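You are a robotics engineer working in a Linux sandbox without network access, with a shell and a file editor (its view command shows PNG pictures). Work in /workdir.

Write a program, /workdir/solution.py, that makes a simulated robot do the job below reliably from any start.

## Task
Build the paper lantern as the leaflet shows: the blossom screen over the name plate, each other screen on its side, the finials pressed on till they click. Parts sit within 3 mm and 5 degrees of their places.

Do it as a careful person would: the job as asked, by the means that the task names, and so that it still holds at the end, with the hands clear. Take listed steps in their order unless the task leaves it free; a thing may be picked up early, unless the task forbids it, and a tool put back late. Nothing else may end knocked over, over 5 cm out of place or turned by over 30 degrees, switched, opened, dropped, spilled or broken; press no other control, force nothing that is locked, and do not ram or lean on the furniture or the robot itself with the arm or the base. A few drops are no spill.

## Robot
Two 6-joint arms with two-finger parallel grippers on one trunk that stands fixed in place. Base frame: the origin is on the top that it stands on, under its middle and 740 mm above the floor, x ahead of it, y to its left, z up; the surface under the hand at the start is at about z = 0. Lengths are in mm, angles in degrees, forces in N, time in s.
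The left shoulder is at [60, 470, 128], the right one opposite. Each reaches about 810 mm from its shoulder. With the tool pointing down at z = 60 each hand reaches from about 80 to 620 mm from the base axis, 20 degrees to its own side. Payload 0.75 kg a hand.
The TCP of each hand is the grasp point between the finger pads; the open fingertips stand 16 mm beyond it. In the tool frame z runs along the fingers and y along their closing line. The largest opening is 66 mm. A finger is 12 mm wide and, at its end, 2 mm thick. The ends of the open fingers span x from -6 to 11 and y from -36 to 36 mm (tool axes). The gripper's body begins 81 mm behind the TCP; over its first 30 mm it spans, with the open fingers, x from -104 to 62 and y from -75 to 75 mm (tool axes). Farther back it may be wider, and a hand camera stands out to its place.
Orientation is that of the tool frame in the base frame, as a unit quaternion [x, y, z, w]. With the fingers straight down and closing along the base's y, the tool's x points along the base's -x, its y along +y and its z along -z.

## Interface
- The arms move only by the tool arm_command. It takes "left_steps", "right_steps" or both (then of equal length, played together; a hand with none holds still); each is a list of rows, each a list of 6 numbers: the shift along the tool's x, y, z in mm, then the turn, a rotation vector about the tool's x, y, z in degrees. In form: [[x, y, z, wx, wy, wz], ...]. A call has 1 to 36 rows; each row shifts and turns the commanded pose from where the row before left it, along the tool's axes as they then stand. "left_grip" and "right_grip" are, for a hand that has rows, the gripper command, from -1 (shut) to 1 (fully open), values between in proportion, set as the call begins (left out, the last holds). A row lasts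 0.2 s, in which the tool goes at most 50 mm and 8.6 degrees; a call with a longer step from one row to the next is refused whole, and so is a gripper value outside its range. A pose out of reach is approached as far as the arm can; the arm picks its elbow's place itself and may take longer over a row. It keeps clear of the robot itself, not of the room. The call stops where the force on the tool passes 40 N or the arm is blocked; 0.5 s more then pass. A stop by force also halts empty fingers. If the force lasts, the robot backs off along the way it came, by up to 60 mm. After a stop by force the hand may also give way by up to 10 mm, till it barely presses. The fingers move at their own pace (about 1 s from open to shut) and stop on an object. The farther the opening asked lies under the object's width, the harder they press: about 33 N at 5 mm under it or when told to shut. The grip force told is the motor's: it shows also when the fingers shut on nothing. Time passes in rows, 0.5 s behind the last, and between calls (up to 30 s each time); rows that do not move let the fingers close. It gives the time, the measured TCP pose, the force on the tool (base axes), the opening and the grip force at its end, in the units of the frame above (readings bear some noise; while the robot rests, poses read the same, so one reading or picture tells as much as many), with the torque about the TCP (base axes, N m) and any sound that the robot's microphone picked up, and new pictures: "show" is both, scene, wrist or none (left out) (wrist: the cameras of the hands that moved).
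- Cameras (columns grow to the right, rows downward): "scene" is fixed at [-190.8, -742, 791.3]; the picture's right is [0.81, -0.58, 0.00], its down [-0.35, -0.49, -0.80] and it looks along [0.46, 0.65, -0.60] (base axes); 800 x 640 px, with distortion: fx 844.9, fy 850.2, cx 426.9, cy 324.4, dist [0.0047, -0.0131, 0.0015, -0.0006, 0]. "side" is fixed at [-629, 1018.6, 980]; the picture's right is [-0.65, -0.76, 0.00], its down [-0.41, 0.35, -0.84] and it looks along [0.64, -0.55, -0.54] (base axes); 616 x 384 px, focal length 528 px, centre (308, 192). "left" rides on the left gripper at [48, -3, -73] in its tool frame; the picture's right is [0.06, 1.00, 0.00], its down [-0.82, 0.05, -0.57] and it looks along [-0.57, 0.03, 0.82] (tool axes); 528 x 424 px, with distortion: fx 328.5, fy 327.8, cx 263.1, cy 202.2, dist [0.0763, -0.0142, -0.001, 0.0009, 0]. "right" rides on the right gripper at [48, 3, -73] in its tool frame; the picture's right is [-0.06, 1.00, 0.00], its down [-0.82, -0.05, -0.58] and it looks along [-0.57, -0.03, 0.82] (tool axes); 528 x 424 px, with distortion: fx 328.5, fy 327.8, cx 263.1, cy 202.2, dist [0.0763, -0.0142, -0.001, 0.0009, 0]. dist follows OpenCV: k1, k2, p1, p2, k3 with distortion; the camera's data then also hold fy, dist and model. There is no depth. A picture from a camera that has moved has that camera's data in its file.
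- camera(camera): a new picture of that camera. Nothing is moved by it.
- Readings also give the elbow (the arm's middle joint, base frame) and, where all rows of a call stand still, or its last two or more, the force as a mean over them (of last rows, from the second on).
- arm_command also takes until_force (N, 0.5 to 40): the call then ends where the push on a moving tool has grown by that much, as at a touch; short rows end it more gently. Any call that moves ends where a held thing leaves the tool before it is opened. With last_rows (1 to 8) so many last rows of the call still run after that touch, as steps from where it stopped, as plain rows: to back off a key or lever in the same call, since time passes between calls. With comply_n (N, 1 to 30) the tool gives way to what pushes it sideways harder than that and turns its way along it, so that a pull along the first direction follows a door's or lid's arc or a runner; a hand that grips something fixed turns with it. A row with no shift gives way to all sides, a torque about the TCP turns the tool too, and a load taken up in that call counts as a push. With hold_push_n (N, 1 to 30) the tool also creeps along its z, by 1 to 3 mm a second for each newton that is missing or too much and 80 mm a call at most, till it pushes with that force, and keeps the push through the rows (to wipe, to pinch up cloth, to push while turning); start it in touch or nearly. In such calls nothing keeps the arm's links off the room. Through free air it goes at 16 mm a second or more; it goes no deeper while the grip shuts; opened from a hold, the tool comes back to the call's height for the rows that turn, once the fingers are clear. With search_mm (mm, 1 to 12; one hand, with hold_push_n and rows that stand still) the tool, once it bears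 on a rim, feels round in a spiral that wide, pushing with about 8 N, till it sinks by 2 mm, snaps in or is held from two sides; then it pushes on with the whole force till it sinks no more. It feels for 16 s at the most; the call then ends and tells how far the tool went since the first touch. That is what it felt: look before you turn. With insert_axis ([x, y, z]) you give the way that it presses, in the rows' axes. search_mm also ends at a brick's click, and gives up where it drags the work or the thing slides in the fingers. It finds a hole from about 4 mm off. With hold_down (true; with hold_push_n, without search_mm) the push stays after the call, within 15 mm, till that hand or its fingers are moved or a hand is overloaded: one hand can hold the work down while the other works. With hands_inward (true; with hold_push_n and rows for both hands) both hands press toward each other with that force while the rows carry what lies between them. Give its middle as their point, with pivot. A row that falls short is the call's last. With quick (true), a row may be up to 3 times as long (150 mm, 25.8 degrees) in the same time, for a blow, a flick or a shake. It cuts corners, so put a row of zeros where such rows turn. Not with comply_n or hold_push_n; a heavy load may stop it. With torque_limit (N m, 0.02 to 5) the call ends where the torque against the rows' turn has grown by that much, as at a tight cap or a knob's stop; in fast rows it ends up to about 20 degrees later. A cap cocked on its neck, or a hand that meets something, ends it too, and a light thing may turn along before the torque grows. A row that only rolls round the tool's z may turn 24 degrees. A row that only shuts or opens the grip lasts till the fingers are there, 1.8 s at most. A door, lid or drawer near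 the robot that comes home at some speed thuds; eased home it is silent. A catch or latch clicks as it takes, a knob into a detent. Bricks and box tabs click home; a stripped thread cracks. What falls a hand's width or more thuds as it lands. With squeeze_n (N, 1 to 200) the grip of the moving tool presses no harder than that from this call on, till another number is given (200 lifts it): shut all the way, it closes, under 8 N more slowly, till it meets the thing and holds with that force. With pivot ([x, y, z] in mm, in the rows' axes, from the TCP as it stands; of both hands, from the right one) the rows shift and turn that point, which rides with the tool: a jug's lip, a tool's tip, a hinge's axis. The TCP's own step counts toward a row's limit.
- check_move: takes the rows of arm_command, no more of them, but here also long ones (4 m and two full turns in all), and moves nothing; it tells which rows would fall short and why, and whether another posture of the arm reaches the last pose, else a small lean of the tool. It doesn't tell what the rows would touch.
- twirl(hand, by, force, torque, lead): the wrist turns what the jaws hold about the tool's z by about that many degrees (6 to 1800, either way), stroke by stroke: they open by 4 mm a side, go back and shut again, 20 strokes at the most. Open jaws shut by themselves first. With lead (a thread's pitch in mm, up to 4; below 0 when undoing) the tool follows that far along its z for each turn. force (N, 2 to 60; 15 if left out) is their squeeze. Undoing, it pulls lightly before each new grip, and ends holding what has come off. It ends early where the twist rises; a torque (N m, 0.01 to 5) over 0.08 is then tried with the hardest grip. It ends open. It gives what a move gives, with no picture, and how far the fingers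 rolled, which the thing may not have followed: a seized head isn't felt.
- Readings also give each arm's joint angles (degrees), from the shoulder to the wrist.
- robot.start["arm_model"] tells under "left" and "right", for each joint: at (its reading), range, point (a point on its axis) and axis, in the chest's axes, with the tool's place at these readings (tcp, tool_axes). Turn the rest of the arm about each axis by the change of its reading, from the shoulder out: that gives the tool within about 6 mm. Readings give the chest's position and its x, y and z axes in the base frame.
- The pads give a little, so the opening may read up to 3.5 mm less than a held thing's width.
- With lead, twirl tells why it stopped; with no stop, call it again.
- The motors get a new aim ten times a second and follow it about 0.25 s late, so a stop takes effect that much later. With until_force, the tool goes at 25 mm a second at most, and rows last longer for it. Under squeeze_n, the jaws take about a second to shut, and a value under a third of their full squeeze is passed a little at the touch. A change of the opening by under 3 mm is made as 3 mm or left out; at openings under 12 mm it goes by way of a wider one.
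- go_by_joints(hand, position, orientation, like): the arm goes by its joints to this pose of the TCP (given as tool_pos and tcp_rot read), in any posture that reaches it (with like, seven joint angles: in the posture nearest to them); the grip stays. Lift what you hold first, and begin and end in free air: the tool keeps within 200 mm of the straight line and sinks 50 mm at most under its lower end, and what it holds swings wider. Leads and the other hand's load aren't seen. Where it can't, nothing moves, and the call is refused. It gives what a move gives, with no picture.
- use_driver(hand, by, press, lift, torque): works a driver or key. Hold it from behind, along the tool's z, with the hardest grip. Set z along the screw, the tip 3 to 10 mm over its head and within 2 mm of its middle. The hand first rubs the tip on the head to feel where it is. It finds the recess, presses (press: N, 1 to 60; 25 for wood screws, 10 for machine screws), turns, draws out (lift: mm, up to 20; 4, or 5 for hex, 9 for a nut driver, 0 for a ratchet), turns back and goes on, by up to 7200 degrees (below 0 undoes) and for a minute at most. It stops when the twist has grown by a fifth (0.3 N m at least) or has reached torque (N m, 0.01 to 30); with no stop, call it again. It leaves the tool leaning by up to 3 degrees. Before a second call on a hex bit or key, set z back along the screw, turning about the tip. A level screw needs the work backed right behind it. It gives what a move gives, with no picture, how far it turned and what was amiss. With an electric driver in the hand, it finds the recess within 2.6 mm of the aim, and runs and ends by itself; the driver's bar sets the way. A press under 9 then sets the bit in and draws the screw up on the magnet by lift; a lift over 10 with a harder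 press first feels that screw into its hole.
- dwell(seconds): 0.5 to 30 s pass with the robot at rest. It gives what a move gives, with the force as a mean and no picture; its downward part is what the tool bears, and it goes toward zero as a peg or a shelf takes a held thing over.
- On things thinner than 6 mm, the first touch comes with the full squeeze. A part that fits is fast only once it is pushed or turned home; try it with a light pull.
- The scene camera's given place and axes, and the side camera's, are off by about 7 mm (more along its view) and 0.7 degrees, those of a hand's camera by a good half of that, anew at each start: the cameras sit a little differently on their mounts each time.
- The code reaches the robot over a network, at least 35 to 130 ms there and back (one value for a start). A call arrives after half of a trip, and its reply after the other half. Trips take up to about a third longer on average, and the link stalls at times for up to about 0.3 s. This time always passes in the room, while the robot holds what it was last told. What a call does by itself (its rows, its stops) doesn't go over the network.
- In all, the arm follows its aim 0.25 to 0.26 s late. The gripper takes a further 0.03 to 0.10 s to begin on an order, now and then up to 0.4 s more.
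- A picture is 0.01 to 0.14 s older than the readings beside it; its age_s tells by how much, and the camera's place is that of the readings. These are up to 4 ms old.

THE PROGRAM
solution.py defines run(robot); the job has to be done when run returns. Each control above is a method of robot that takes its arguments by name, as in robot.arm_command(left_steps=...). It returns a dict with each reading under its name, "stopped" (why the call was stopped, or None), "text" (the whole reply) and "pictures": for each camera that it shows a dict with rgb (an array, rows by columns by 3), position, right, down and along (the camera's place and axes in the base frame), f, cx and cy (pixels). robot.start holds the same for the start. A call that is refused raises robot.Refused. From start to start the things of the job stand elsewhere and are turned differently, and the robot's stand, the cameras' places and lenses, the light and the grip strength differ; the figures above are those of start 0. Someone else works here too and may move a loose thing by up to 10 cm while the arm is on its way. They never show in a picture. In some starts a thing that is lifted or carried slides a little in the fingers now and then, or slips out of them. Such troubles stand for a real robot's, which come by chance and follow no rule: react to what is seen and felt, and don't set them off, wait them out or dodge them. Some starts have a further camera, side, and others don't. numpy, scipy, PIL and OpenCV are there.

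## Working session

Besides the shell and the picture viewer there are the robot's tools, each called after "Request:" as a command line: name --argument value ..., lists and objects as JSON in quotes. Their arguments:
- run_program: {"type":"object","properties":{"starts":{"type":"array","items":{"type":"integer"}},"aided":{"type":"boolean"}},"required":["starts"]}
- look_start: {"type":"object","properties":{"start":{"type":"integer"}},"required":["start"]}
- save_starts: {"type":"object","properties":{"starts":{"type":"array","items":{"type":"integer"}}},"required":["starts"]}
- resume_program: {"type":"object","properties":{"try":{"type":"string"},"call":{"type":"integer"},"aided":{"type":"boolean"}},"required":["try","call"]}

Start 0 reads:
t: 0.0
left_tool_pos: [274.4, 316.3, 337.0]
left_tcp_rot: [0.0, 1.0, 0.004, -0.004]
left_ft_force: [-0.3, -0.5, -0.3]
left_torque: [0.01, 0.02, -0.04]
left_finger_gap: 66.1
left_grasp_force: 0.1
left_joint angles: [35.7, -14.1, 0.0, 84.0, -0.1, 110.9, 35.6]
left_elbow: [47.2, 479.0, 434.0]
right_tool_pos: [395.6, -470.6, 203.6]
right_tcp_rot: [-0.002, 1.0, -0.002, -0.007]
right_ft_force: [-0.3, -0.5, 0.1]
right_torque: [-0.02, -0.04, 0.0]
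right_finger_gap: 66.1
right_grasp_force: 0.0
right_joint angles: [0.0, -3.8, 0.0, 99.1, -0.2, 85.5, -0.2]
right_elbow: [100.0, -470.0, 430.8]
chest position: [0.1, -0.0, 128.1]
chest axes: [[1.0, 0.0, 0.0], [0.0, 1.0, 0.0], [0.0, 0.0, 1.0]]
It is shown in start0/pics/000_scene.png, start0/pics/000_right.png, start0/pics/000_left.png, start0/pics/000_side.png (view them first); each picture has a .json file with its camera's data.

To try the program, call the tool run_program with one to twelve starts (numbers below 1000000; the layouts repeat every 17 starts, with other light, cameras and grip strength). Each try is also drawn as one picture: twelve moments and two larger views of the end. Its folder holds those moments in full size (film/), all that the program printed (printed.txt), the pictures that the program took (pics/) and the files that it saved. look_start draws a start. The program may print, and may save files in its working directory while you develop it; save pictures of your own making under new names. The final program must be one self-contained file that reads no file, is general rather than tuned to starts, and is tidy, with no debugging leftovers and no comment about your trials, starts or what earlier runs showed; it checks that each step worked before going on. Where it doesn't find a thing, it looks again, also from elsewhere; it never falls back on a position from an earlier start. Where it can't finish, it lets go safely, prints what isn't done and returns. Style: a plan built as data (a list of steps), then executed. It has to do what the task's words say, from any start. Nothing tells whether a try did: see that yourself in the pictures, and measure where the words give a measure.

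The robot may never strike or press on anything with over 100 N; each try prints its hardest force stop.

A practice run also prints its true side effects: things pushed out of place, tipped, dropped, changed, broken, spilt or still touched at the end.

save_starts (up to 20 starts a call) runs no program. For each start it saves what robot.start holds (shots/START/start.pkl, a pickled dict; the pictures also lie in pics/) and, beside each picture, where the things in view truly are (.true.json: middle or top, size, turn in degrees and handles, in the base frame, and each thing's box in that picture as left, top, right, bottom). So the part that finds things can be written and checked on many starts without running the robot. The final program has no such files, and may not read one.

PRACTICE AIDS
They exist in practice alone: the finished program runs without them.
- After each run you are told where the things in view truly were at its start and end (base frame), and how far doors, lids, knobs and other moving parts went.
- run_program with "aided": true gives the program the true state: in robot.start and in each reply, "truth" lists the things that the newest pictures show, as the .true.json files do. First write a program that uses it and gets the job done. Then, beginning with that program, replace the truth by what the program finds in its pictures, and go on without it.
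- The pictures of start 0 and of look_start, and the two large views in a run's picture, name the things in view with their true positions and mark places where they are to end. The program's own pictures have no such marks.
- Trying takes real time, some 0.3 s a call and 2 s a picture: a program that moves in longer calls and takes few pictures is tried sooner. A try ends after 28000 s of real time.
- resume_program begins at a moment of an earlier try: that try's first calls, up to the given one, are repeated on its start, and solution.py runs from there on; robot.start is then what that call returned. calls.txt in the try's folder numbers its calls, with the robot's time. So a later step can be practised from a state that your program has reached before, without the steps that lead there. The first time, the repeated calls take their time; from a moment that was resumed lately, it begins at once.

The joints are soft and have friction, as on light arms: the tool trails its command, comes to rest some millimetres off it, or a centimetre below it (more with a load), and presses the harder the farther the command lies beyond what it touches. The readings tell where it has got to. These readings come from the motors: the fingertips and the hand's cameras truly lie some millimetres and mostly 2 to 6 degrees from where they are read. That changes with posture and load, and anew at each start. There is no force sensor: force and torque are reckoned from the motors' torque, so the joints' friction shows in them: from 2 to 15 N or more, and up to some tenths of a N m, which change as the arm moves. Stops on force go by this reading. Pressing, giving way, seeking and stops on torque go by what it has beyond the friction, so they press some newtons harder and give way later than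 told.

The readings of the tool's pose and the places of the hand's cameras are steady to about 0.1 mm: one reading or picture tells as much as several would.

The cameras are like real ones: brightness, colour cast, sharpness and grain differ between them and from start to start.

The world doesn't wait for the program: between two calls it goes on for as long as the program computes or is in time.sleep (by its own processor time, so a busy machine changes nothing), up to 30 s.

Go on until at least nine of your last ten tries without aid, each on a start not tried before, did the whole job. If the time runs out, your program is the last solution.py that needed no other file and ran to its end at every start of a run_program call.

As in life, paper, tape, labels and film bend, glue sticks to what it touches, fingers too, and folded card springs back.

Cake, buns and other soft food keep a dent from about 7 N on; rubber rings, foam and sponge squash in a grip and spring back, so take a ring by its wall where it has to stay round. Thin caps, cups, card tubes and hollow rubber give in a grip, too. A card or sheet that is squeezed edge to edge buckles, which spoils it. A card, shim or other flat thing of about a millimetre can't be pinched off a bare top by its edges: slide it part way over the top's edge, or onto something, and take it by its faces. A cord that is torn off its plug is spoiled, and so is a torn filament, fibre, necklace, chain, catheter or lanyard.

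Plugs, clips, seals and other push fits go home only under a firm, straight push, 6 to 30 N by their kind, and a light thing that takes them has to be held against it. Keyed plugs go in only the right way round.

```bash
cd /workdir; ls -laR . | head -60; cat start0/pics/*.json; nproc; free -g; python3 -V; pip list 2>/dev/null
```

```text
.:
total 16
drwxr-xr-x  4 agent agent 4096 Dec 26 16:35 .
drwxr-xr-x 22 root  root  4096 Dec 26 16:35 ..
drwxr-xr-x  2 agent agent 4096 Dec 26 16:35 pics
drwxr-xr-x  3 agent agent 4096 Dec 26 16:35 start0

./pics:
total 8
drwxr-xr-x 2 agent agent 4096 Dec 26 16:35 .
drwxr-xr-x 4 agent agent 4096 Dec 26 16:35 ..

./start0:
total 12
drwxr-xr-x 3 agent agent 4096 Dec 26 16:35 .
drwxr-xr-x 4 agent agent 4096 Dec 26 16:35 ..
drwxr-xr-x 2 agent agent 4096 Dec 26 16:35 pics

./start0/pics:
total 1468
drwxr-xr-x 2 agent agent   4096 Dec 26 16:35 .
drwxr-xr-x 3 agent agent   4096 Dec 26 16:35 ..
-rw-r--r-- 1 agent agent    273 Jan  1  1970 000_left.json
-rw-r--r-- 1 agent agent 232258 Jan  1  1970 000_left.png
-rw-r--r-- 1 agent agent    274 Jan  1  1970 000_right.json
-rw-r--r-- 1 agent agent 213586 Jan  1  1970 000_right.png
-rw-r--r-- 1 agent agent    276 Jan  1  1970 000_scene.json
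-rw-r--r-- 1 agent agent 686572 Jan  1  1970 000_scene.png
-rw-r--r-- 1 agent agent    196 Jan  1  1970 000_side.json
-rw-r--r-- 1 agent agent 339821 Jan  1  1970 000_side.png
{"position": [227.9, 313.2, 410.0], "right": [-0.0604, 0.9981, 0.0097], "down": [0.8223, 0.0443, 0.5673], "along": [0.5658, 0.0422, -0.8235], "f": 328.5, "cx": 263.1, "cy": 202.2, "fy": 327.8, "dist": [0.0763, -0.0142, -0.001, 0.0009, 0], "model": "radial", "age_s": 0.049}{"position": [349.0, -467.3, 277.2], "right": [0.0555, 0.9985, -0.003], "down": [0.8254, -0.0442, 0.5629], "along": [0.5619, -0.0337, -0.8265], "f": 328.5, "cx": 263.1, "cy": 202.2, "fy": 327.8, "dist": [0.0763, -0.0142, -0.001, 0.0009, 0], "model": "radial", "age_s": 0.03}{"position": [-190.8, -742.0, 791.3], "right": [0.8132, -0.5819, 0.0], "down": [-0.3511, -0.4906, -0.7975], "along": [0.4641, 0.6486, -0.6033], "f": 844.9, "cx": 426.9, "cy": 324.4, "fy": 850.2, "dist": [0.0047, -0.0131, 0.0015, -0.0006, 0], "model": "radial", "age_s": 0.072}{"position": [-629.0, 1018.6, 980.0], "right": [-0.6537, -0.7568, 0.0], "down": [-0.407, 0.3515, -0.8431], "along": [0.638, -0.5511, -0.5378], "f": 527.5, "cx": 308.0, "cy": 192.0, "age_s": 0.082}2
               total        used        free      shared  buff/cache   available
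Mem:               3           0           3           0           0           3
Swap:              0           0           0
Python 3.13.15
```

View /workdir/start0/pics/000_scene.png

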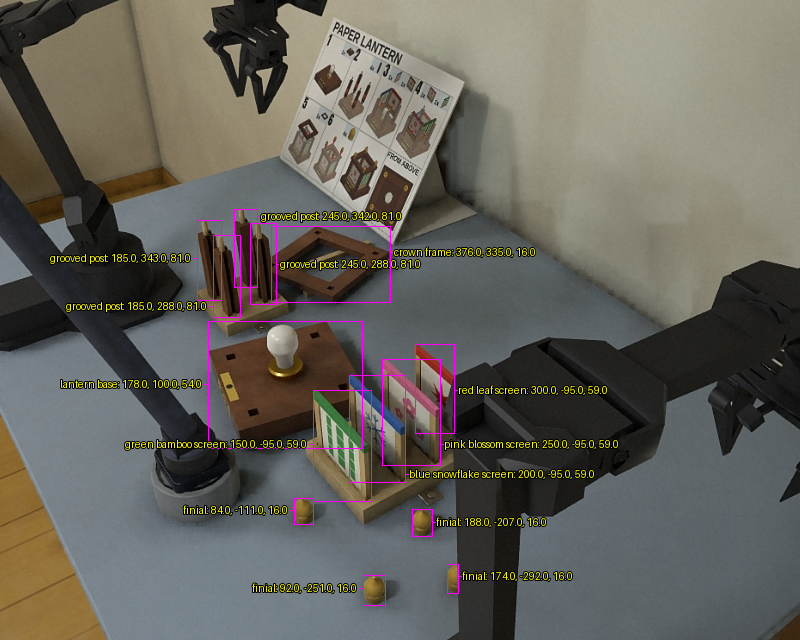

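View /workdir/start0/pics/000_right.png

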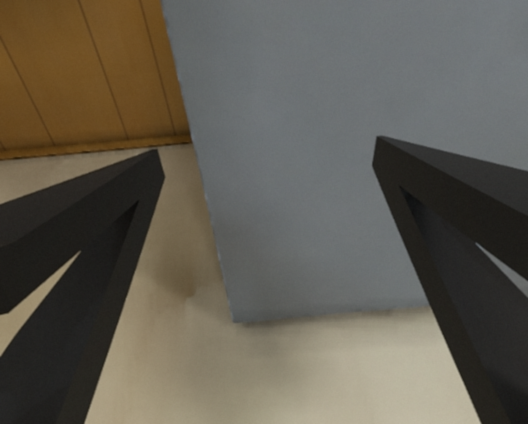

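View /workdir/start0/pics/000_left.png

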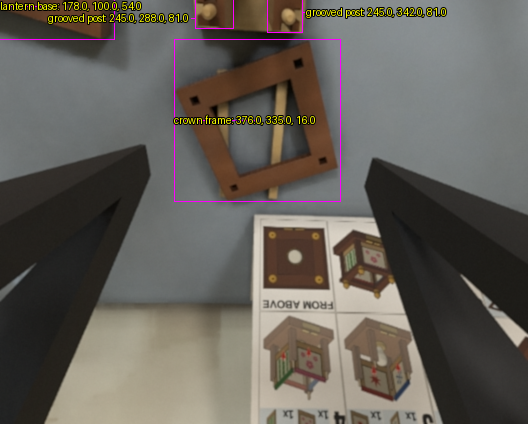

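View /workdir/start0/pics/000_side.png

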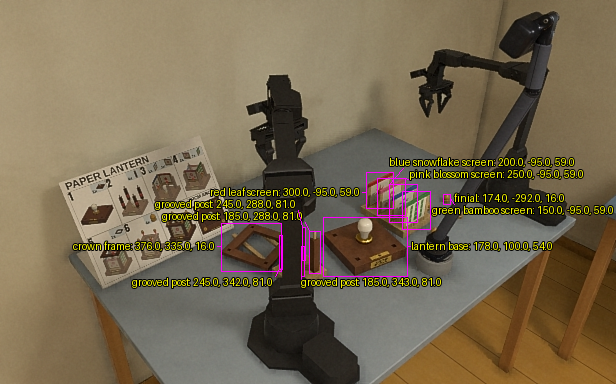

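Request:
save_starts --starts '[0,1,2,3,4,5,6,7,8,9,10,11,12,13,14,15,16]'

```text
shots/0: start.pkl, pics/000_scene.true.json, pics/000_right.true.json, pics/000_left.true.json, pics/000_side.true.json
shots/1: start.pkl, pics/000_scene.true.json, pics/000_right.true.json, pics/000_left.true.json, pics/000_side.true.json
shots/2: start.pkl, pics/000_scene.true.json, pics/000_right.true.json, pics/000_left.true.json, pics/000_side.true.json
shots/3: start.pkl, pics/000_scene.true.json, pics/000_right.true.json, pics/000_left.true.json, pics/000_side.true.json
shots/4: start.pkl, pics/000_scene.true.json, pics/000_right.true.json, pics/000_left.true.json, pics/000_side.true.json
shots/5: start.pkl, pics/000_scene.true.json, pics/000_right.true.json, pics/000_left.true.json, pics/000_side.true.json
shots/6: start.pkl, pics/000_scene.true.json, pics/000_right.true.json, pics/000_left.true.json, pics/000_side.true.json
shots/7: start.pkl, pics/000_scene.true.json, pics/000_right.true.json, pics/000_left.true.json, pics/000_side.true.json
shots/8: start.pkl, pics/000_scene.true.json, pics/000_right.true.json, pics/000_left.true.json, pics/000_side.true.json
shots/9: start.pkl, pics/000_scene.true.json, pics/000_right.true.json, pics/000_left.true.json, pics/000_side.true.json
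shots/10: start.pkl, pics/000_scene.true.json, pics/000_right.true.json, pics/000_left.true.json, pics/000_side.true.json
shots/11: start.pkl, pics/000_scene.true.json, pics/000_right.true.json, pics/000_left.true.json, pics/000_side.true.json
shots/12: start.pkl, pics/000_scene.true.json, pics/000_right.true.json, pics/000_left.true.json, pics/000_side.true.json
shots/13: start.pkl, pics/000_scene.true.json, pics/000_right.true.json, pics/000_left.true.json, pics/000_side.true.json
shots/14: start.pkl, pics/000_scene.true.json, pics/000_right.true.json, pics/000_left.true.json, pics/000_side.true.json
shots/15: start.pkl, pics/000_scene.true.json, pics/000_right.true.json, pics/000_left.true.json, pics/000_side.true.json
shots/16: start.pkl, pics/000_scene.true.json, pics/000_right.true.json, pics/000_left.true.json, pics/000_side.true.json
```

```bash
cd /workdir; ls -R shots | head -40; cat shots/0/pics/*scene*.true.json; python3 -c "
import numpy, scipy, cv2, PIL; print(numpy.__version__, scipy.__version__, cv2.__version__, PIL.__version__)
import importlib
for m in ['matplotlib','sklearn','skimage','torch','numba','mujoco']:
    try: importlib.import_module(m); print(m,'ok')
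    except Exception as e: print(m,'no')"
```

```text
shots:
0
1
10
11
12
13
14
15
16
2
3
4
5
6
7
8
9

shots/0:
pics
start.pkl

shots/0/pics:
000_left.json
000_left.png
000_left.true.json
000_right.json
000_right.png
000_right.true.json
000_scene.json
000_scene.png
000_scene.true.json
000_side.json
000_side.png
000_side.true.json

shots/1:
pics
start.pkl
{"time_s": 0.0, "things": [{"name": "lantern base", "centre": [178.0, 100.0, 54.0], "size": [176.0, 176.0, 108.0], "yaw": -102.0, "tilt": 0, "foot_top_z": [0.0, 108.0], "box": [208, 321, 362, 448]}, {"name": "grooved post", "centre": [185.0, 343.0, 81.0], "size": [20.0, 20.0, 149.0], "yaw": -90.0, "tilt": 0, "foot_top_z": [6.0, 155.0], "box": [197, 220, 221, 300]}, {"name": "grooved post", "centre": [245.0, 342.0, 81.0], "size": [20.0, 20.0, 149.0], "yaw": 0.0, "tilt": 0, "foot_top_z": [6.0, 155.0], "box": [234, 209, 257, 287]}, {"name": "grooved post", "centre": [185.0, 288.0, 81.0], "size": [20.0, 20.0, 149.0], "yaw": -90.0, "tilt": 0, "foot_top_z": [6.0, 155.0], "box": [213, 235, 240, 317]}, {"name": "grooved post", "centre": [245.0, 288.0, 81.0], "size": [20.0, 20.0, 149.0], "yaw": 180.0, "tilt": 0, "foot_top_z": [6.0, 155.0], "box": [250, 223, 276, 304]}, {"name": "pink blossom screen", "centre": [250.0, -95.0, 59.0], "size": [113.0, 6.0, 108.0], "yaw": -90.0, "tilt": 0, "foot_top_z": [5.0, 113.0], "box": [382, 359, 440, 465]}, {"name": "green bamboo screen", "centre": [150.0, -95.0, 59.0], "size": [113.0, 6.0, 108.0], "yaw": -90.0, "tilt": 0, "foot_top_z": [5.0, 113.0], "box": [313, 390, 371, 501]}, {"name": "red leaf screen", "centre": [300.0, -95.0, 59.0], "size": [113.0, 6.0, 108.0], "yaw": -90.0, "tilt": 0, "foot_top_z": [5.0, 113.0], "box": [415, 344, 454, 433]}, {"name": "blue snowflake screen", "centre": [200.0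, -95.0, 59.0], "size": [113.0, 6.0, 108.0], "yaw": -90.0, "tilt": 0, "foot_top_z": [5.0, 113.0], "box": [349, 375, 405, 482]}, {"name": "crown frame", "centre": [376.0, 335.0, 16.0], "size": [158.0, 158.0, 12.0], "yaw": -68.0, "tilt": 0, "foot_top_z": [10.0, 22.0], "box": [271, 226, 390, 302]}, {"name": "finial", "centre": [84.0, -111.0, 16.0], "size": [23.0, 23.0, 32.0], "yaw": 144.0, "tilt": 0, "foot_top_z": [0.0, 32.0], "box": [294, 498, 313, 524]}, {"name": "finial", "centre": [92.0, -251.0, 16.0], "size": [23.0, 23.0, 32.0], "yaw": 173.0, "tilt": 0, "foot_top_z": [0.0, 32.0], "box": [363, 575, 385, 605]}, {"name": "finial", "centre": [188.0, -207.0, 16.0], "size": [23.0, 23.0, 32.0], "yaw": 150.0, "tilt": 0, "foot_top_z": [0.0, 32.0], "box": [412, 509, 432, 536]}, {"name": "finial", "centre": [174.0, -292.0, 16.0], "size": [23.0, 23.0, 32.0], "yaw": 179.0, "tilt": 0, "foot_top_z": [0.0, 32.0], "box": [447, 564, 458, 593]}]}2.3.5 1.16.1 4.12.0 12.3.0
matplotlib no
sklearn no
skimage no
torch no
numba no
mujoco ok
```

```bash
cd /workdir; mkdir -p tmp; cat > tmp/lay.py <<'E'
import json,glob,pickle,numpy as np,cv2
for s in range(17):
    th={}
    for c in ['scene','side','left','right']:
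        try: d=json.load(open(f'shots/{s}/pics/000_{c}.true.json'))
        except: continue
        for t in d['things']:
            th[(t['name'],tuple(t['centre']))]=t
    st=pickle.load(open(f'shots/{s}/start.pkl','rb'))
    print('==',s,st['left_tool_pos'],st['right_tool_pos'],list(st['pictures']),st['pictures']['scene']['position'],st['pictures']['scene']['rgb'].shape)
    for k in sorted(th): 
        t=th[k]; print('   ',t['name'],t['centre'],t['size'],t['yaw'],t['foot_top_z'])
E
python3 tmp/lay.py | head -150; python3 -c "
import pickle
st=pickle.load(open('/workdir/shots/0/start.pkl','rb'))
for k,v in st.items():
    if k!='pictures': print(k,v)
print({k:v for k,v in st['pictures']['left'].items() if k!='rgb'})
"
```

```text
== 0 [274.4, 316.3, 337.0] [395.6, -470.6, 203.6] ['scene', 'right', 'left', 'side'] [-190.8 -742.   791.3] (640, 800, 3)
    blue snowflake screen [200.0, -95.0, 59.0] [113.0, 6.0, 108.0] -90.0 [5.0, 113.0]
    crown frame [376.0, 335.0, 16.0] [158.0, 158.0, 12.0] -68.0 [10.0, 22.0]
    finial [84.0, -111.0, 16.0] [23.0, 23.0, 32.0] 144.0 [0.0, 32.0]
    finial [92.0, -251.0, 16.0] [23.0, 23.0, 32.0] 173.0 [0.0, 32.0]
    finial [174.0, -292.0, 16.0] [23.0, 23.0, 32.0] 179.0 [0.0, 32.0]
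    finial [188.0, -207.0, 16.0] [23.0, 23.0, 32.0] 150.0 [0.0, 32.0]
    green bamboo screen [150.0, -95.0, 59.0] [113.0, 6.0, 108.0] -90.0 [5.0, 113.0]
    grooved post [185.0, 288.0, 81.0] [20.0, 20.0, 149.0] -90.0 [6.0, 155.0]
    grooved post [185.0, 343.0, 81.0] [20.0, 20.0, 149.0] -90.0 [6.0, 155.0]
    grooved post [245.0, 288.0, 81.0] [20.0, 20.0, 149.0] 180.0 [6.0, 155.0]
    grooved post [245.0, 342.0, 81.0] [20.0, 20.0, 149.0] 0.0 [6.0, 155.0]
    lantern base [178.0, 100.0, 54.0] [176.0, 176.0, 108.0] -102.0 [0.0, 108.0]
    pink blossom screen [250.0, -95.0, 59.0] [113.0, 6.0, 108.0] -90.0 [5.0, 113.0]
    red leaf screen [300.0, -95.0, 59.0] [113.0, 6.0, 108.0] -90.0 [5.0, 113.0]
== 1 [412.3, 386.2, 246.8] [288.7, -0.9, 223.7] ['scene', 'right', 'left', 'side'] [ 75.1 932.9 912.8] (640, 800, 3)
    blue snowflake screen [200.0, -95.0, 59.0] [113.0, 6.0, 108.0] -90.0 [5.0, 113.0]
    crown frame [379.0, 315.0, 16.0] [158.0, 158.0, 12.0] -93.0 [10.0, 22.0]
    finial [152.0, -219.0, 16.0] [23.0, 23.0, 32.0] 174.0 [0.0, 32.0]
    finial [187.0, -282.0, 16.0] [23.0, 23.0, 32.0] 174.0 [0.0, 32.0]
    finial [298.0, -292.0, 16.0] [23.0, 23.0, 32.0] -167.0 [0.0, 32.0]
    finial [318.0, -196.0, 16.0] [23.0, 23.0, 32.0] -179.0 [0.0, 32.0]
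    green bamboo screen [150.0, -95.0, 59.0] [113.0, 6.0, 108.0] -90.0 [5.0, 113.0]
    grooved post [185.0, 287.0, 81.0] [20.0, 20.0, 149.0] -90.0 [6.0, 155.0]
    grooved post [185.0, 342.0, 81.0] [20.0, 20.0, 149.0] -90.0 [6.0, 155.0]
    grooved post [245.0, 287.0, 81.0] [20.0, 20.0, 149.0] 180.0 [6.0, 155.0]
    grooved post [245.0, 342.0, 81.0] [20.0, 20.0, 149.0] 0.0 [6.0, 155.0]
    lantern base [234.0, 127.0, 54.0] [176.0, 176.0, 108.0] -90.0 [0.0, 108.0]
    lantern leaflet [606.0, 540.0, 133.0] [420.0, 193.0, 265.0] -89.0 [0.0, 265.0]
    pink blossom screen [250.0, -95.0, 59.0] [113.0, 6.0, 108.0] -90.0 [5.0, 113.0]
    red leaf screen [300.0, -95.0, 59.0] [113.0, 6.0, 108.0] -90.0 [5.0, 113.0]
== 2 [366.8, 385.2, 247.5] [288.7, 2.3, 223.9] ['scene', 'right', 'left', 'side'] [-666.2 -672.5  869.1] (640, 800, 3)
    blue snowflake screen [200.0, -95.0, 59.0] [113.0, 6.0, 108.0] -90.0 [5.0, 113.0]
    crown frame [380.0, 336.0, 16.0] [158.0, 158.0, 12.0] -93.0 [10.0, 22.0]
    finial [97.0, -86.0, 16.0] [23.0, 23.0, 32.0] -161.0 [0.0, 32.0]
    finial [151.0, -298.0, 16.0] [23.0, 23.0, 32.0] -152.0 [0.0, 32.0]
    finial [174.0, -228.0, 16.0] [23.0, 23.0, 32.0] 148.0 [0.0, 32.0]
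    finial [386.0, -112.0, 16.0] [23.0, 23.0, 32.0] -171.0 [0.0, 32.0]
    green bamboo screen [150.0, -95.0, 59.0] [113.0, 6.0, 108.0] -90.0 [5.0, 113.0]
    grooved post [185.0, 287.0, 81.0] [20.0, 20.0, 149.0] -90.0 [6.0, 155.0]
    grooved post [185.0, 342.0, 81.0] [20.0, 20.0, 149.0] -90.0 [6.0, 155.0]
    grooved post [245.0, 287.0, 81.0] [20.0, 20.0, 149.0] 180.0 [6.0, 155.0]
    grooved post [245.0, 342.0, 81.0] [20.0, 20.0, 149.0] 0.0 [6.0, 155.0]
    lantern base [225.0, 114.0, 54.0] [176.0, 176.0, 108.0] -77.0 [0.0, 108.0]
    lantern leaflet [597.0, 531.0, 133.0] [420.0, 193.0, 265.0] -90.0 [0.0, 265.0]
    pink blossom screen [250.0, -95.0, 59.0] [113.0, 6.0, 108.0] -90.0 [5.0, 113.0]
    red leaf screen [300.0, -95.0, 59.0] [113.0, 6.0, 108.0] -90.0 [5.0, 113.0]
== 3 [365.3, 201.8, 225.4] [350.2, -46.3, 223.4] ['scene', 'right', 'left', 'side'] [-430.3  951.3 1088.9] (640, 800, 3)
    blue snowflake screen [200.0, -145.0, 59.0] [113.0, 6.0, 108.0] -90.0 [5.0, 113.0]
    crown frame [380.0, 285.0, 16.0] [158.0, 158.0, 12.0] -91.0 [10.0, 22.0]
    finial [173.0, -319.0, 16.0] [23.0, 23.0, 32.0] -167.0 [0.0, 32.0]
    finial [210.0, -276.0, 16.0] [23.0, 23.0, 32.0] 170.0 [0.0, 32.0]
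    finial [296.0, -341.0, 16.0] [23.0, 23.0, 32.0] 163.0 [0.0, 32.0]
    finial [312.0, -246.0, 16.0] [23.0, 23.0, 32.0] 174.0 [0.0, 32.0]
    green bamboo screen [150.0, -145.0, 59.0] [113.0, 6.0, 108.0] -90.0 [5.0, 113.0]
    grooved post [185.0, 237.0, 81.0] [20.0, 20.0, 149.0] -90.0 [6.0, 155.0]
    grooved post [185.0, 292.0, 81.0] [20.0, 20.0, 149.0] -90.0 [6.0, 155.0]
    grooved post [245.0, 237.0, 81.0] [20.0, 20.0, 149.0] 180.0 [6.0, 155.0]
    grooved post [245.0, 292.0, 81.0] [20.0, 20.0, 149.0] 0.0 [6.0, 155.0]
    lantern base [250.0, 71.0, 54.0] [176.0, 176.0, 108.0] -82.0 [0.0, 108.0]
    lantern leaflet [595.0, 460.0, 133.0] [420.0, 193.0, 265.0] -88.0 [0.0, 265.0]
    pink blossom screen [250.0, -145.0, 59.0] [113.0, 6.0, 108.0] -90.0 [5.0, 113.0]
    red leaf screen [300.0, -145.0, 59.0] [113.0, 6.0, 108.0] -90.0 [5.0, 113.0]
== 4 [363.8, 310.0, 273.6] [288.9, -2.6, 223.4] ['scene', 'right', 'left', 'side'] [-371.4 -484.2  710.6] (640, 800, 3)
    blue snowflake screen [200.0, -95.0, 59.0] [113.0, 6.0, 108.0] -90.0 [5.0, 113.0]
    crown frame [401.0, 343.0, 16.0] [158.0, 158.0, 12.0] -90.0 [10.0, 22.0]
    finial [86.0, -267.0, 16.0] [23.0, 23.0, 32.0] -154.0 [0.0, 32.0]
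    finial [277.0, -186.0, 16.0] [23.0, 23.0, 32.0] -148.0 [0.0, 32.0]
    finial [334.0, -103.0, 16.0] [23.0, 23.0, 32.0] -164.0 [0.0, 32.0]
    finial [335.0, -237.0, 16.0] [23.0, 23.0, 32.0] 159.0 [0.0, 32.0]
    green bamboo screen [150.0, -95.0, 59.0] [113.0, 6.0, 108.0] -90.0 [5.0, 113.0]
    grooved post [185.0, 287.0, 81.0] [20.0, 20.0, 149.0] -90.0 [6.0, 155.0]
    grooved post [185.0, 342.0, 81.0] [20.0, 20.0, 149.0] -90.0 [6.0, 155.0]
    grooved post [245.0, 287.0, 81.0] [20.0, 20.0, 149.0] 180.0 [6.0, 155.0]
    grooved post [245.0, 342.0, 81.0] [20.0, 20.0, 149.0] 0.0 [6.0, 155.0]
    lantern base [244.0, 111.0, 54.0] [176.0, 176.0, 108.0] -108.0 [0.0, 108.0]
    lantern leaflet [594.0, 537.0, 133.0] [420.0, 193.0, 265.0] -90.0 [0.0, 265.0]
    pink blossom screen [250.0, -95.0, 59.0] [113.0, 6.0, 108.0] -90.0 [5.0, 113.0]
    red leaf screen [300.0, -95.0, 59.0] [113.0, 6.0, 108.0] -90.0 [5.0, 113.0]
== 5 [298.0, 293.3, 329.0] [395.7, -469.3, 203.7] ['scene', 'right', 'left', 'side'] [-240.9 -692.2  825.7] (640, 800, 3)
    blue snowflake screen [200.0, -95.0, 59.0] [113.0, 6.0, 108.0] -90.0 [5.0, 113.0]
    crown frame [372.0, 341.0, 16.0] [158.0, 158.0, 12.0] -95.0 [10.0, 22.0]
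    finial [141.0, -200.0, 16.0] [23.0, 23.0, 32.0] -167.0 [0.0, 32.0]
    finial [149.0, -264.0, 16.0] [23.0, 23.0, 32.0] 179.0 [0.0, 32.0]
    finial [261.0, -258.0, 16.0] [23.0, 23.0, 32.0] -167.0 [0.0, 32.0]
    finial [361.0, -117.0, 16.0] [23.0, 23.0, 32.0] 175.0 [0.0, 32.0]
    green bamboo screen [150.0, -95.0, 59.0] [113.0, 6.0, 108.0] -90.0 [5.0, 113.0]
    grooved post [185.0, 288.0, 81.0] [20.0, 20.0, 149.0] -90.0 [6.0, 155.0]
    grooved post [185.0, 343.0, 81.0] [20.0, 20.0, 149.0] -90.0 [6.0, 155.0]
    grooved post [245.0, 288.0, 81.0] [20.0, 20.0, 149.0] 180.0 [6.0, 155.0]
    grooved post [245.0, 342.0, 81.0] [20.0, 20.0, 149.0] 0.0 [6.0, 155.0]
    lantern base [236.0, 132.0, 54.0] [176.0, 176.0, 108.0] -92.0 [0.0, 108.0]
    lantern leaflet [594.0, 532.0, 133.0] [420.0, 193.0, 265.0] -92.0 [0.0, 265.0]
    pink blossom screen [250.0, -95.0, 59.0] [113.0, 6.0, 108.0] -90.0 [5.0, 113.0]
    red leaf screen [300.0, -95.0, 59.0] [113.0, 6.0, 108.0] -90.0 [5.0, 113.0]
== 6 [319.3, 269.8, 252.7] [286.1, -39.0, 252.9] ['scene', 'right', 'left', 'side'] [-401.  -771.7  991.6] (640, 800, 3)
    blue snowflake screen [200.0, -95.0, 59.0] [113.0, 6.0, 108.0] -90.0 [5.0, 113.0]
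    crown frame [390.0, 326.0, 16.0] [158.0, 158.0, 12.0] -90.0 [10.0, 22.0]
    finial [87.0, -133.0, 16.0] [23.0, 23.0, 32.0] 172.0 [0.0, 32.0]
    finial [120.0, -289.0, 16.0] [23.0, 23.0, 32.0] -155.0 [0.0, 32.0]
    finial [255.0, -205.0, 16.0] [23.0, 23.0, 32.0] -151.0 [0.0, 32.0]
    finial [392.0, -224.0, 16.0] [23.0, 23.0, 32.0] 159.0 [0.0, 32.0]
    green bamboo screen [150.0, -95.0, 59.0] [113.0, 6.0, 108.0] -90.0 [5.0, 113.0]
    grooved post [185.0, 287.0, 81.0] [20.0, 20.0, 149.0] -90.0 [6.0, 155.0]
    grooved post [185.0, 342.0, 81.0] [20.0, 20.0, 149.0] -90.0 [6.0, 155.0]
    grooved post [245.0, 287.0, 81.0] [20.0, 20.0, 149.0] 180.0 [6.0, 155.0]
    grooved post [245.0, 342.0, 81.0] [20.0, 20.0, 149.0] 0.0 [6.0, 155.0]
    lantern base [238.0, 126.0, 54.0] [176.0, 176.0, 108.0] -93.0 [0.0, 108.0]
    lantern leaflet [592.0, 505.0, 133.0] [420.0, 193.0, 265.0] -89.0 [0.0, 265.0]
    pink blossom screen [250.0, -95.0, 59.0] [113.0, 6.0, 108.0] -90.0 [5.0, 113.0]
    red leaf screen [300.0, -95.0, 59.0] [113.0, 6.0, 108.0] -90.0 [5.0, 113.0]
== 7 [346.6, 367.2, 269.9] [395.6, -469.7, 203.7] ['scene', 'right', 'left', 'side'] [-497.6 -619.3 1240.4] (640, 800, 3)
    blue snowflake screen [200.0, -95.0, 59.0] [113.0, 6.0, 108.0] -90.0 [5.0, 113.0]
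    crown frame [382.0, 305.0, 16.0] [158.0, 158.0, 12.0] -89.0 [10.0, 22.0]
    finial [104.0, -136.0, 16.0] [23.0, 23.0, 32.0] -149.0 [0.0, 32.0]
    finial [222.0, -212.0, 16.0] [23.0, 23.0, 32.0] -177.0 [0.0, 32.0]
    finial [359.0, -85.0, 16.0] [23.0, 23.0, 32.0] -142.0 [0.0, 32.0]
    finial [382.0, -138.0, 16.0] [23.0, 23.0, 32.0] 168.0 [0.0, 32.0]
    green bamboo screen [150.0, -95.0, 59.0] [113.0, 6.0, 108.0] -90.0 [5.0, 113.0]
    grooved post [185.0, 288.0, 81.0] [20.0, 20.0, 149.0] -90.0 [6.0, 155.0]
    grooved post [185.0, 343.0, 81.0] [20.0, 20.0, 149.0] -90.0 [6.0, 155.0]
    grooved post [245.0, 288.0, 81.0] [20.0, 20.0, 149.0] 180.0 [6.0, 155.0]
    grooved post [245.0, 342.0, 81.0] [20.0, 20.0, 149.0] 0.0 [6.0, 155.0]
    lantern base [168.0, 132.0, 54.0] [176.0, 176.0, 108.0] -105.0 [0.0, 108.0]
    lantern leaflet [595.0, 536.0, 133.0] [420.0, 193.0, 265.0] -87.0 [0.0, 265.0]
    pink blossom screen [250.0, -95.0, 59.0] [113.0, 6.0, 108.0] -90.0 [5.0, 113.0]
    red leaf screen [300.0, -95.0, 59.0] [113.0, 6.0, 108.0] -90.0 [5.0, 113.0]
== 8 [364.1, 414.0, 276.7] [289.3, -2.7, 223.3] ['scene', 'right', 'left', 'side'] [-508.5 -573.7 1062.4] (640, 800, 3)
    blue snowflake screen [200.0, -95.0, 59.0] [113.0, 6.0, 108.0] -90.0 [5.0, 113.0]
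    crown frame [396.0, 330.0, 16.0] [158.0, 158.0, 12.0] -87.0 [10.0, 22.0]
    finial [105.0, -168.0, 16.0] [23.0, 23.0, 32.0] -170.0 [0.0, 32.0]
    finial [204.0, -215.0, 16.0] [23.0, 23.0, 32.0] -175.0 [0.0, 32.0]
    finial [265.0, -191.0, 16.0] [23.0, 23.0, 32.0] 169.0 [0.0, 32.0]
    finial [310.0, -245.0, 16.0] [23.0, 23.0, 32.0] 174.0 [0.0, 32.0]
    green bamboo screen [150.0, -95.0, 59.0] [113.0, 6.0, 108.0] -90.0 [5.0, 113.0]
    grooved post [185.0, 287.0, 81.0] [20.0, 20.0, 149.0] -90.0 [6.0, 155.0]
    grooved post [185.0, 342.0, 81.0] [20.0, 20.0, 149.0] -90.0 [6.0, 155.0]
    grooved post [245.0, 287.0, 81.0] [20.0, 20.0, 149.0] 180.0 [6.0, 155.0]
    grooved post [245.0, 342.0, 81.0] [20.0, 20.0, 149.0] 0.0 [6.0, 155.0]
    lantern base [225.0, 116.0, 54.0] [176.0, 176.0, 108.0] -99.0 [0.0, 108.0]
    lantern leaflet [609.0, 540.0, 133.0] [420.0, 193.0, 265.0] -90.0 [0.0, 265.0]
    pink blossom screen [250.0, -95.0, 59.0] [113.0, 6.0, 108.0] -90.0 [5.0, 113.0]
    red leaf screen [300.0, -95.0, 59.0] [113.0, 6.0, 108.0] -90.0 [5.0, 113.0]
== 9 [290.7, 301.4, 302.6] [288.4, -7.3, 223.5] ['scene', 'right', 'left', 'side'] [-305.6 -443.   833.1] (640, 800, 3)
    blue snowflake screen [200.0, -95.0, 59.0] [113.0, 6.0, 108.0] -90.0 [5.0, 113.0]
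    crown frame [395.0, 320.0, 16.0] [158.0, 158.0, 12.0] -90.0 [10.0, 22.0]
    finial [103.0, -286.0, 16.0] [23.0, 23.0, 32.0] -152.0 [0.0, 32.0]
    finial [119.0, -186.0, 16.0] [23.0, 23.0, 32.0] 161.0 [0.0, 32.0]
    finial [359.0, -86.0, 16.0] [23.0, 23.0, 32.0] -158.0 [0.0, 32.0]
    finial [389.0, -251.0, 16.0] [23.0, 23.0, 32.0] -173.0 [0.0, 32.0]
stopped None
text t: 0.0
left_tool_pos: [274.4, 316.3, 337.0]
left_tcp_rot: [0.0, 1.0, 0.004, -0.004]
left_ft_force: [-0.3, -0.5, -0.3]
left_torque: [0.01, 0.02, -0.04]
left_finger_gap: 66.1
left_grasp_force: 0.1
left_joint angles: [35.7, -14.1, 0.0, 84.0, -0.1, 110.9, 35.6]
left_elbow: [47.2, 479.0, 434.0]
right_tool_pos: [395.6, -470.6, 203.6]
right_tcp_rot: [-0.002, 1.0, -0.002, -0.007]
right_ft_force: [-0.3, -0.5, 0.1]
right_torque: [-0.02, -0.04, 0.0]
right_finger_gap: 66.1
right_grasp_force: 0.0
right_joint angles: [0.0, -3.8, 0.0, 99.1, -0.2, 85.5, -0.2]
right_elbow: [100.0, -470.0, 430.8]
chest position: [0.1, -0.0, 128.1]
chest axes: [[1.0, 0.0, 0.0], [0.0, 1.0, 0.0], [0.0, 0.0, 1.0]]
t 0.0
left_tool_pos [274.4, 316.3, 337.0]
left_tcp_rot [0.0, 1.0, 0.004, -0.004]
left_ft_force [-0.3, -0.5, -0.3]
left_torque [0.01, 0.02, -0.04]
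left_finger_gap 66.1
left_grasp_force 0.1
left_joint angles [35.7, -14.1, 0.0, 84.0, -0.1, 110.9, 35.6]
left_elbow [47.2, 479.0, 434.0]
right_tool_pos [395.6, -470.6, 203.6]
right_tcp_rot [-0.002, 1.0, -0.002, -0.007]
right_ft_force [-0.3, -0.5, 0.1]
right_torque [-0.02, -0.04, 0.0]
right_finger_gap 66.1
right_grasp_force 0.0
right_joint angles [0.0, -3.8, 0.0, 99.1, -0.2, 85.5, -0.2]
right_elbow [100.0, -470.0, 430.8]
chest position [0.1, -0.0, 128.1]
chest axes [[1.0, 0.0, 0.0], [0.0, 1.0, 0.0], [0.0, 0.0, 1.0]]
arm_model {'left': {'at': [35.71, -14.11, 0.0, 83.96, -0.08, 110.89, 35.59], 'range': [[-175.0, 175.0], [-104.0, 70.0], [0.0, 0.0], [2.0, 178.0], [-175.0, 175.0], [-105.0, 126.0], [-175.0, 175.0]], 'point': [[60.0, 470.0, -48.0], [60.0, 470.0, 0.0], [60.0, 470.0, 0.0], [47.5, 479.0, 305.5], [200.0, 369.4, 374.4], [276.2, 314.6, 408.8], [275.2, 315.5, 304.1]], 'axis': [[0.0, 0.0, -1.0], [0.5836, 0.812, 0.0], [0.0, 0.0, 0.0], [0.5836, 0.812, 0.0], [-0.7623, 0.5479, -0.3445], [0.5832, 0.8123, 0.0014], [0.0097, -0.0086, 0.9999]], 'slides': [False, False, False, False, False, False, False], 'tcp': [274.3, 316.3, 209.1], 'tool_axes': [[-1.0, 0.0007, 0.0089], [0.0008, 1.0, 0.0086], [-0.0089, 0.0086, -0.9999]]}, 'right': {'at': [0.02, -3.78, 0.0, 99.15, -0.16, 85.47, -0.18], 'range': [[-175.0, 175.0], [-104.0, 70.0], [0.0, 0.0], [2.0, 178.0], [-175.0, 175.0], [-105.0, 126.0], [-175.0, 175.0]], 'point': [[60.0, -470.0, -48.0], [60.0, -470.0, 0.0], [60.0, -470.0, 0.0], [99.7, -470.0, 303.3], [298.8, -469.9, 284.6], [398.4, -469.9, 275.2], [396.8, -470.2, 170.5]], 'axis': [[0.0, 0.0, 1.0], [-0.0003, 1.0, 0.0], [0.0, 0.0, 0.0], [-0.0003, 1.0, 0.0], [0.9956, 0.0003, -0.0936], [-0.0005, 1.0, -0.0028], [-0.0146, -0.0028, -0.9999]], 'slides': [False, False, False, False, False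, False, False], 'tcp': [395.5, -470.5, 75.5], 'tool_axes': [[-0.9999, -0.0028, 0.0139], [-0.0028, 1.0, -0.0028], [-0.0138, -0.0028, -0.9999]]}}
{'position': array([227.9, 313.2, 410. ]), 'right': array([-0.0604,  0.9981,  0.0097]), 'down': array([0.8223, 0.0443, 0.5673]), 'along': array([ 0.5658,  0.0422, -0.8235]), 'f': 328.5, 'cx': 263.1, 'cy': 202.2, 'fy': 327.8, 'dist': array([ 0.0763, -0.0142, -0.001 ,  0.0009,  0.    ]), 'model': 'radial', 'age_s': 0.049}
```

```bash
cd /workdir; cat > tmp/mont.py <<'E'
import cv2,numpy as np
ims=[cv2.resize(cv2.imread(f'shots/{s}/pics/000_scene.png'),(640,512),interpolation=cv2.INTER_AREA) for s in range(17)]
for s,i in enumerate(ims): cv2.putText(i,str(s),(10,30),0,1,(0,255,255),2)
ims.append(ims[0]*0)
for k in range(3):
    cv2.imwrite(f'tmp/m{k}.png',np.vstack([np.hstack(ims[k*6+r*3:k*6+r*3+3]) for r in range(2)]))
E
python3 tmp/mont.py
```

```text
(no output)
```

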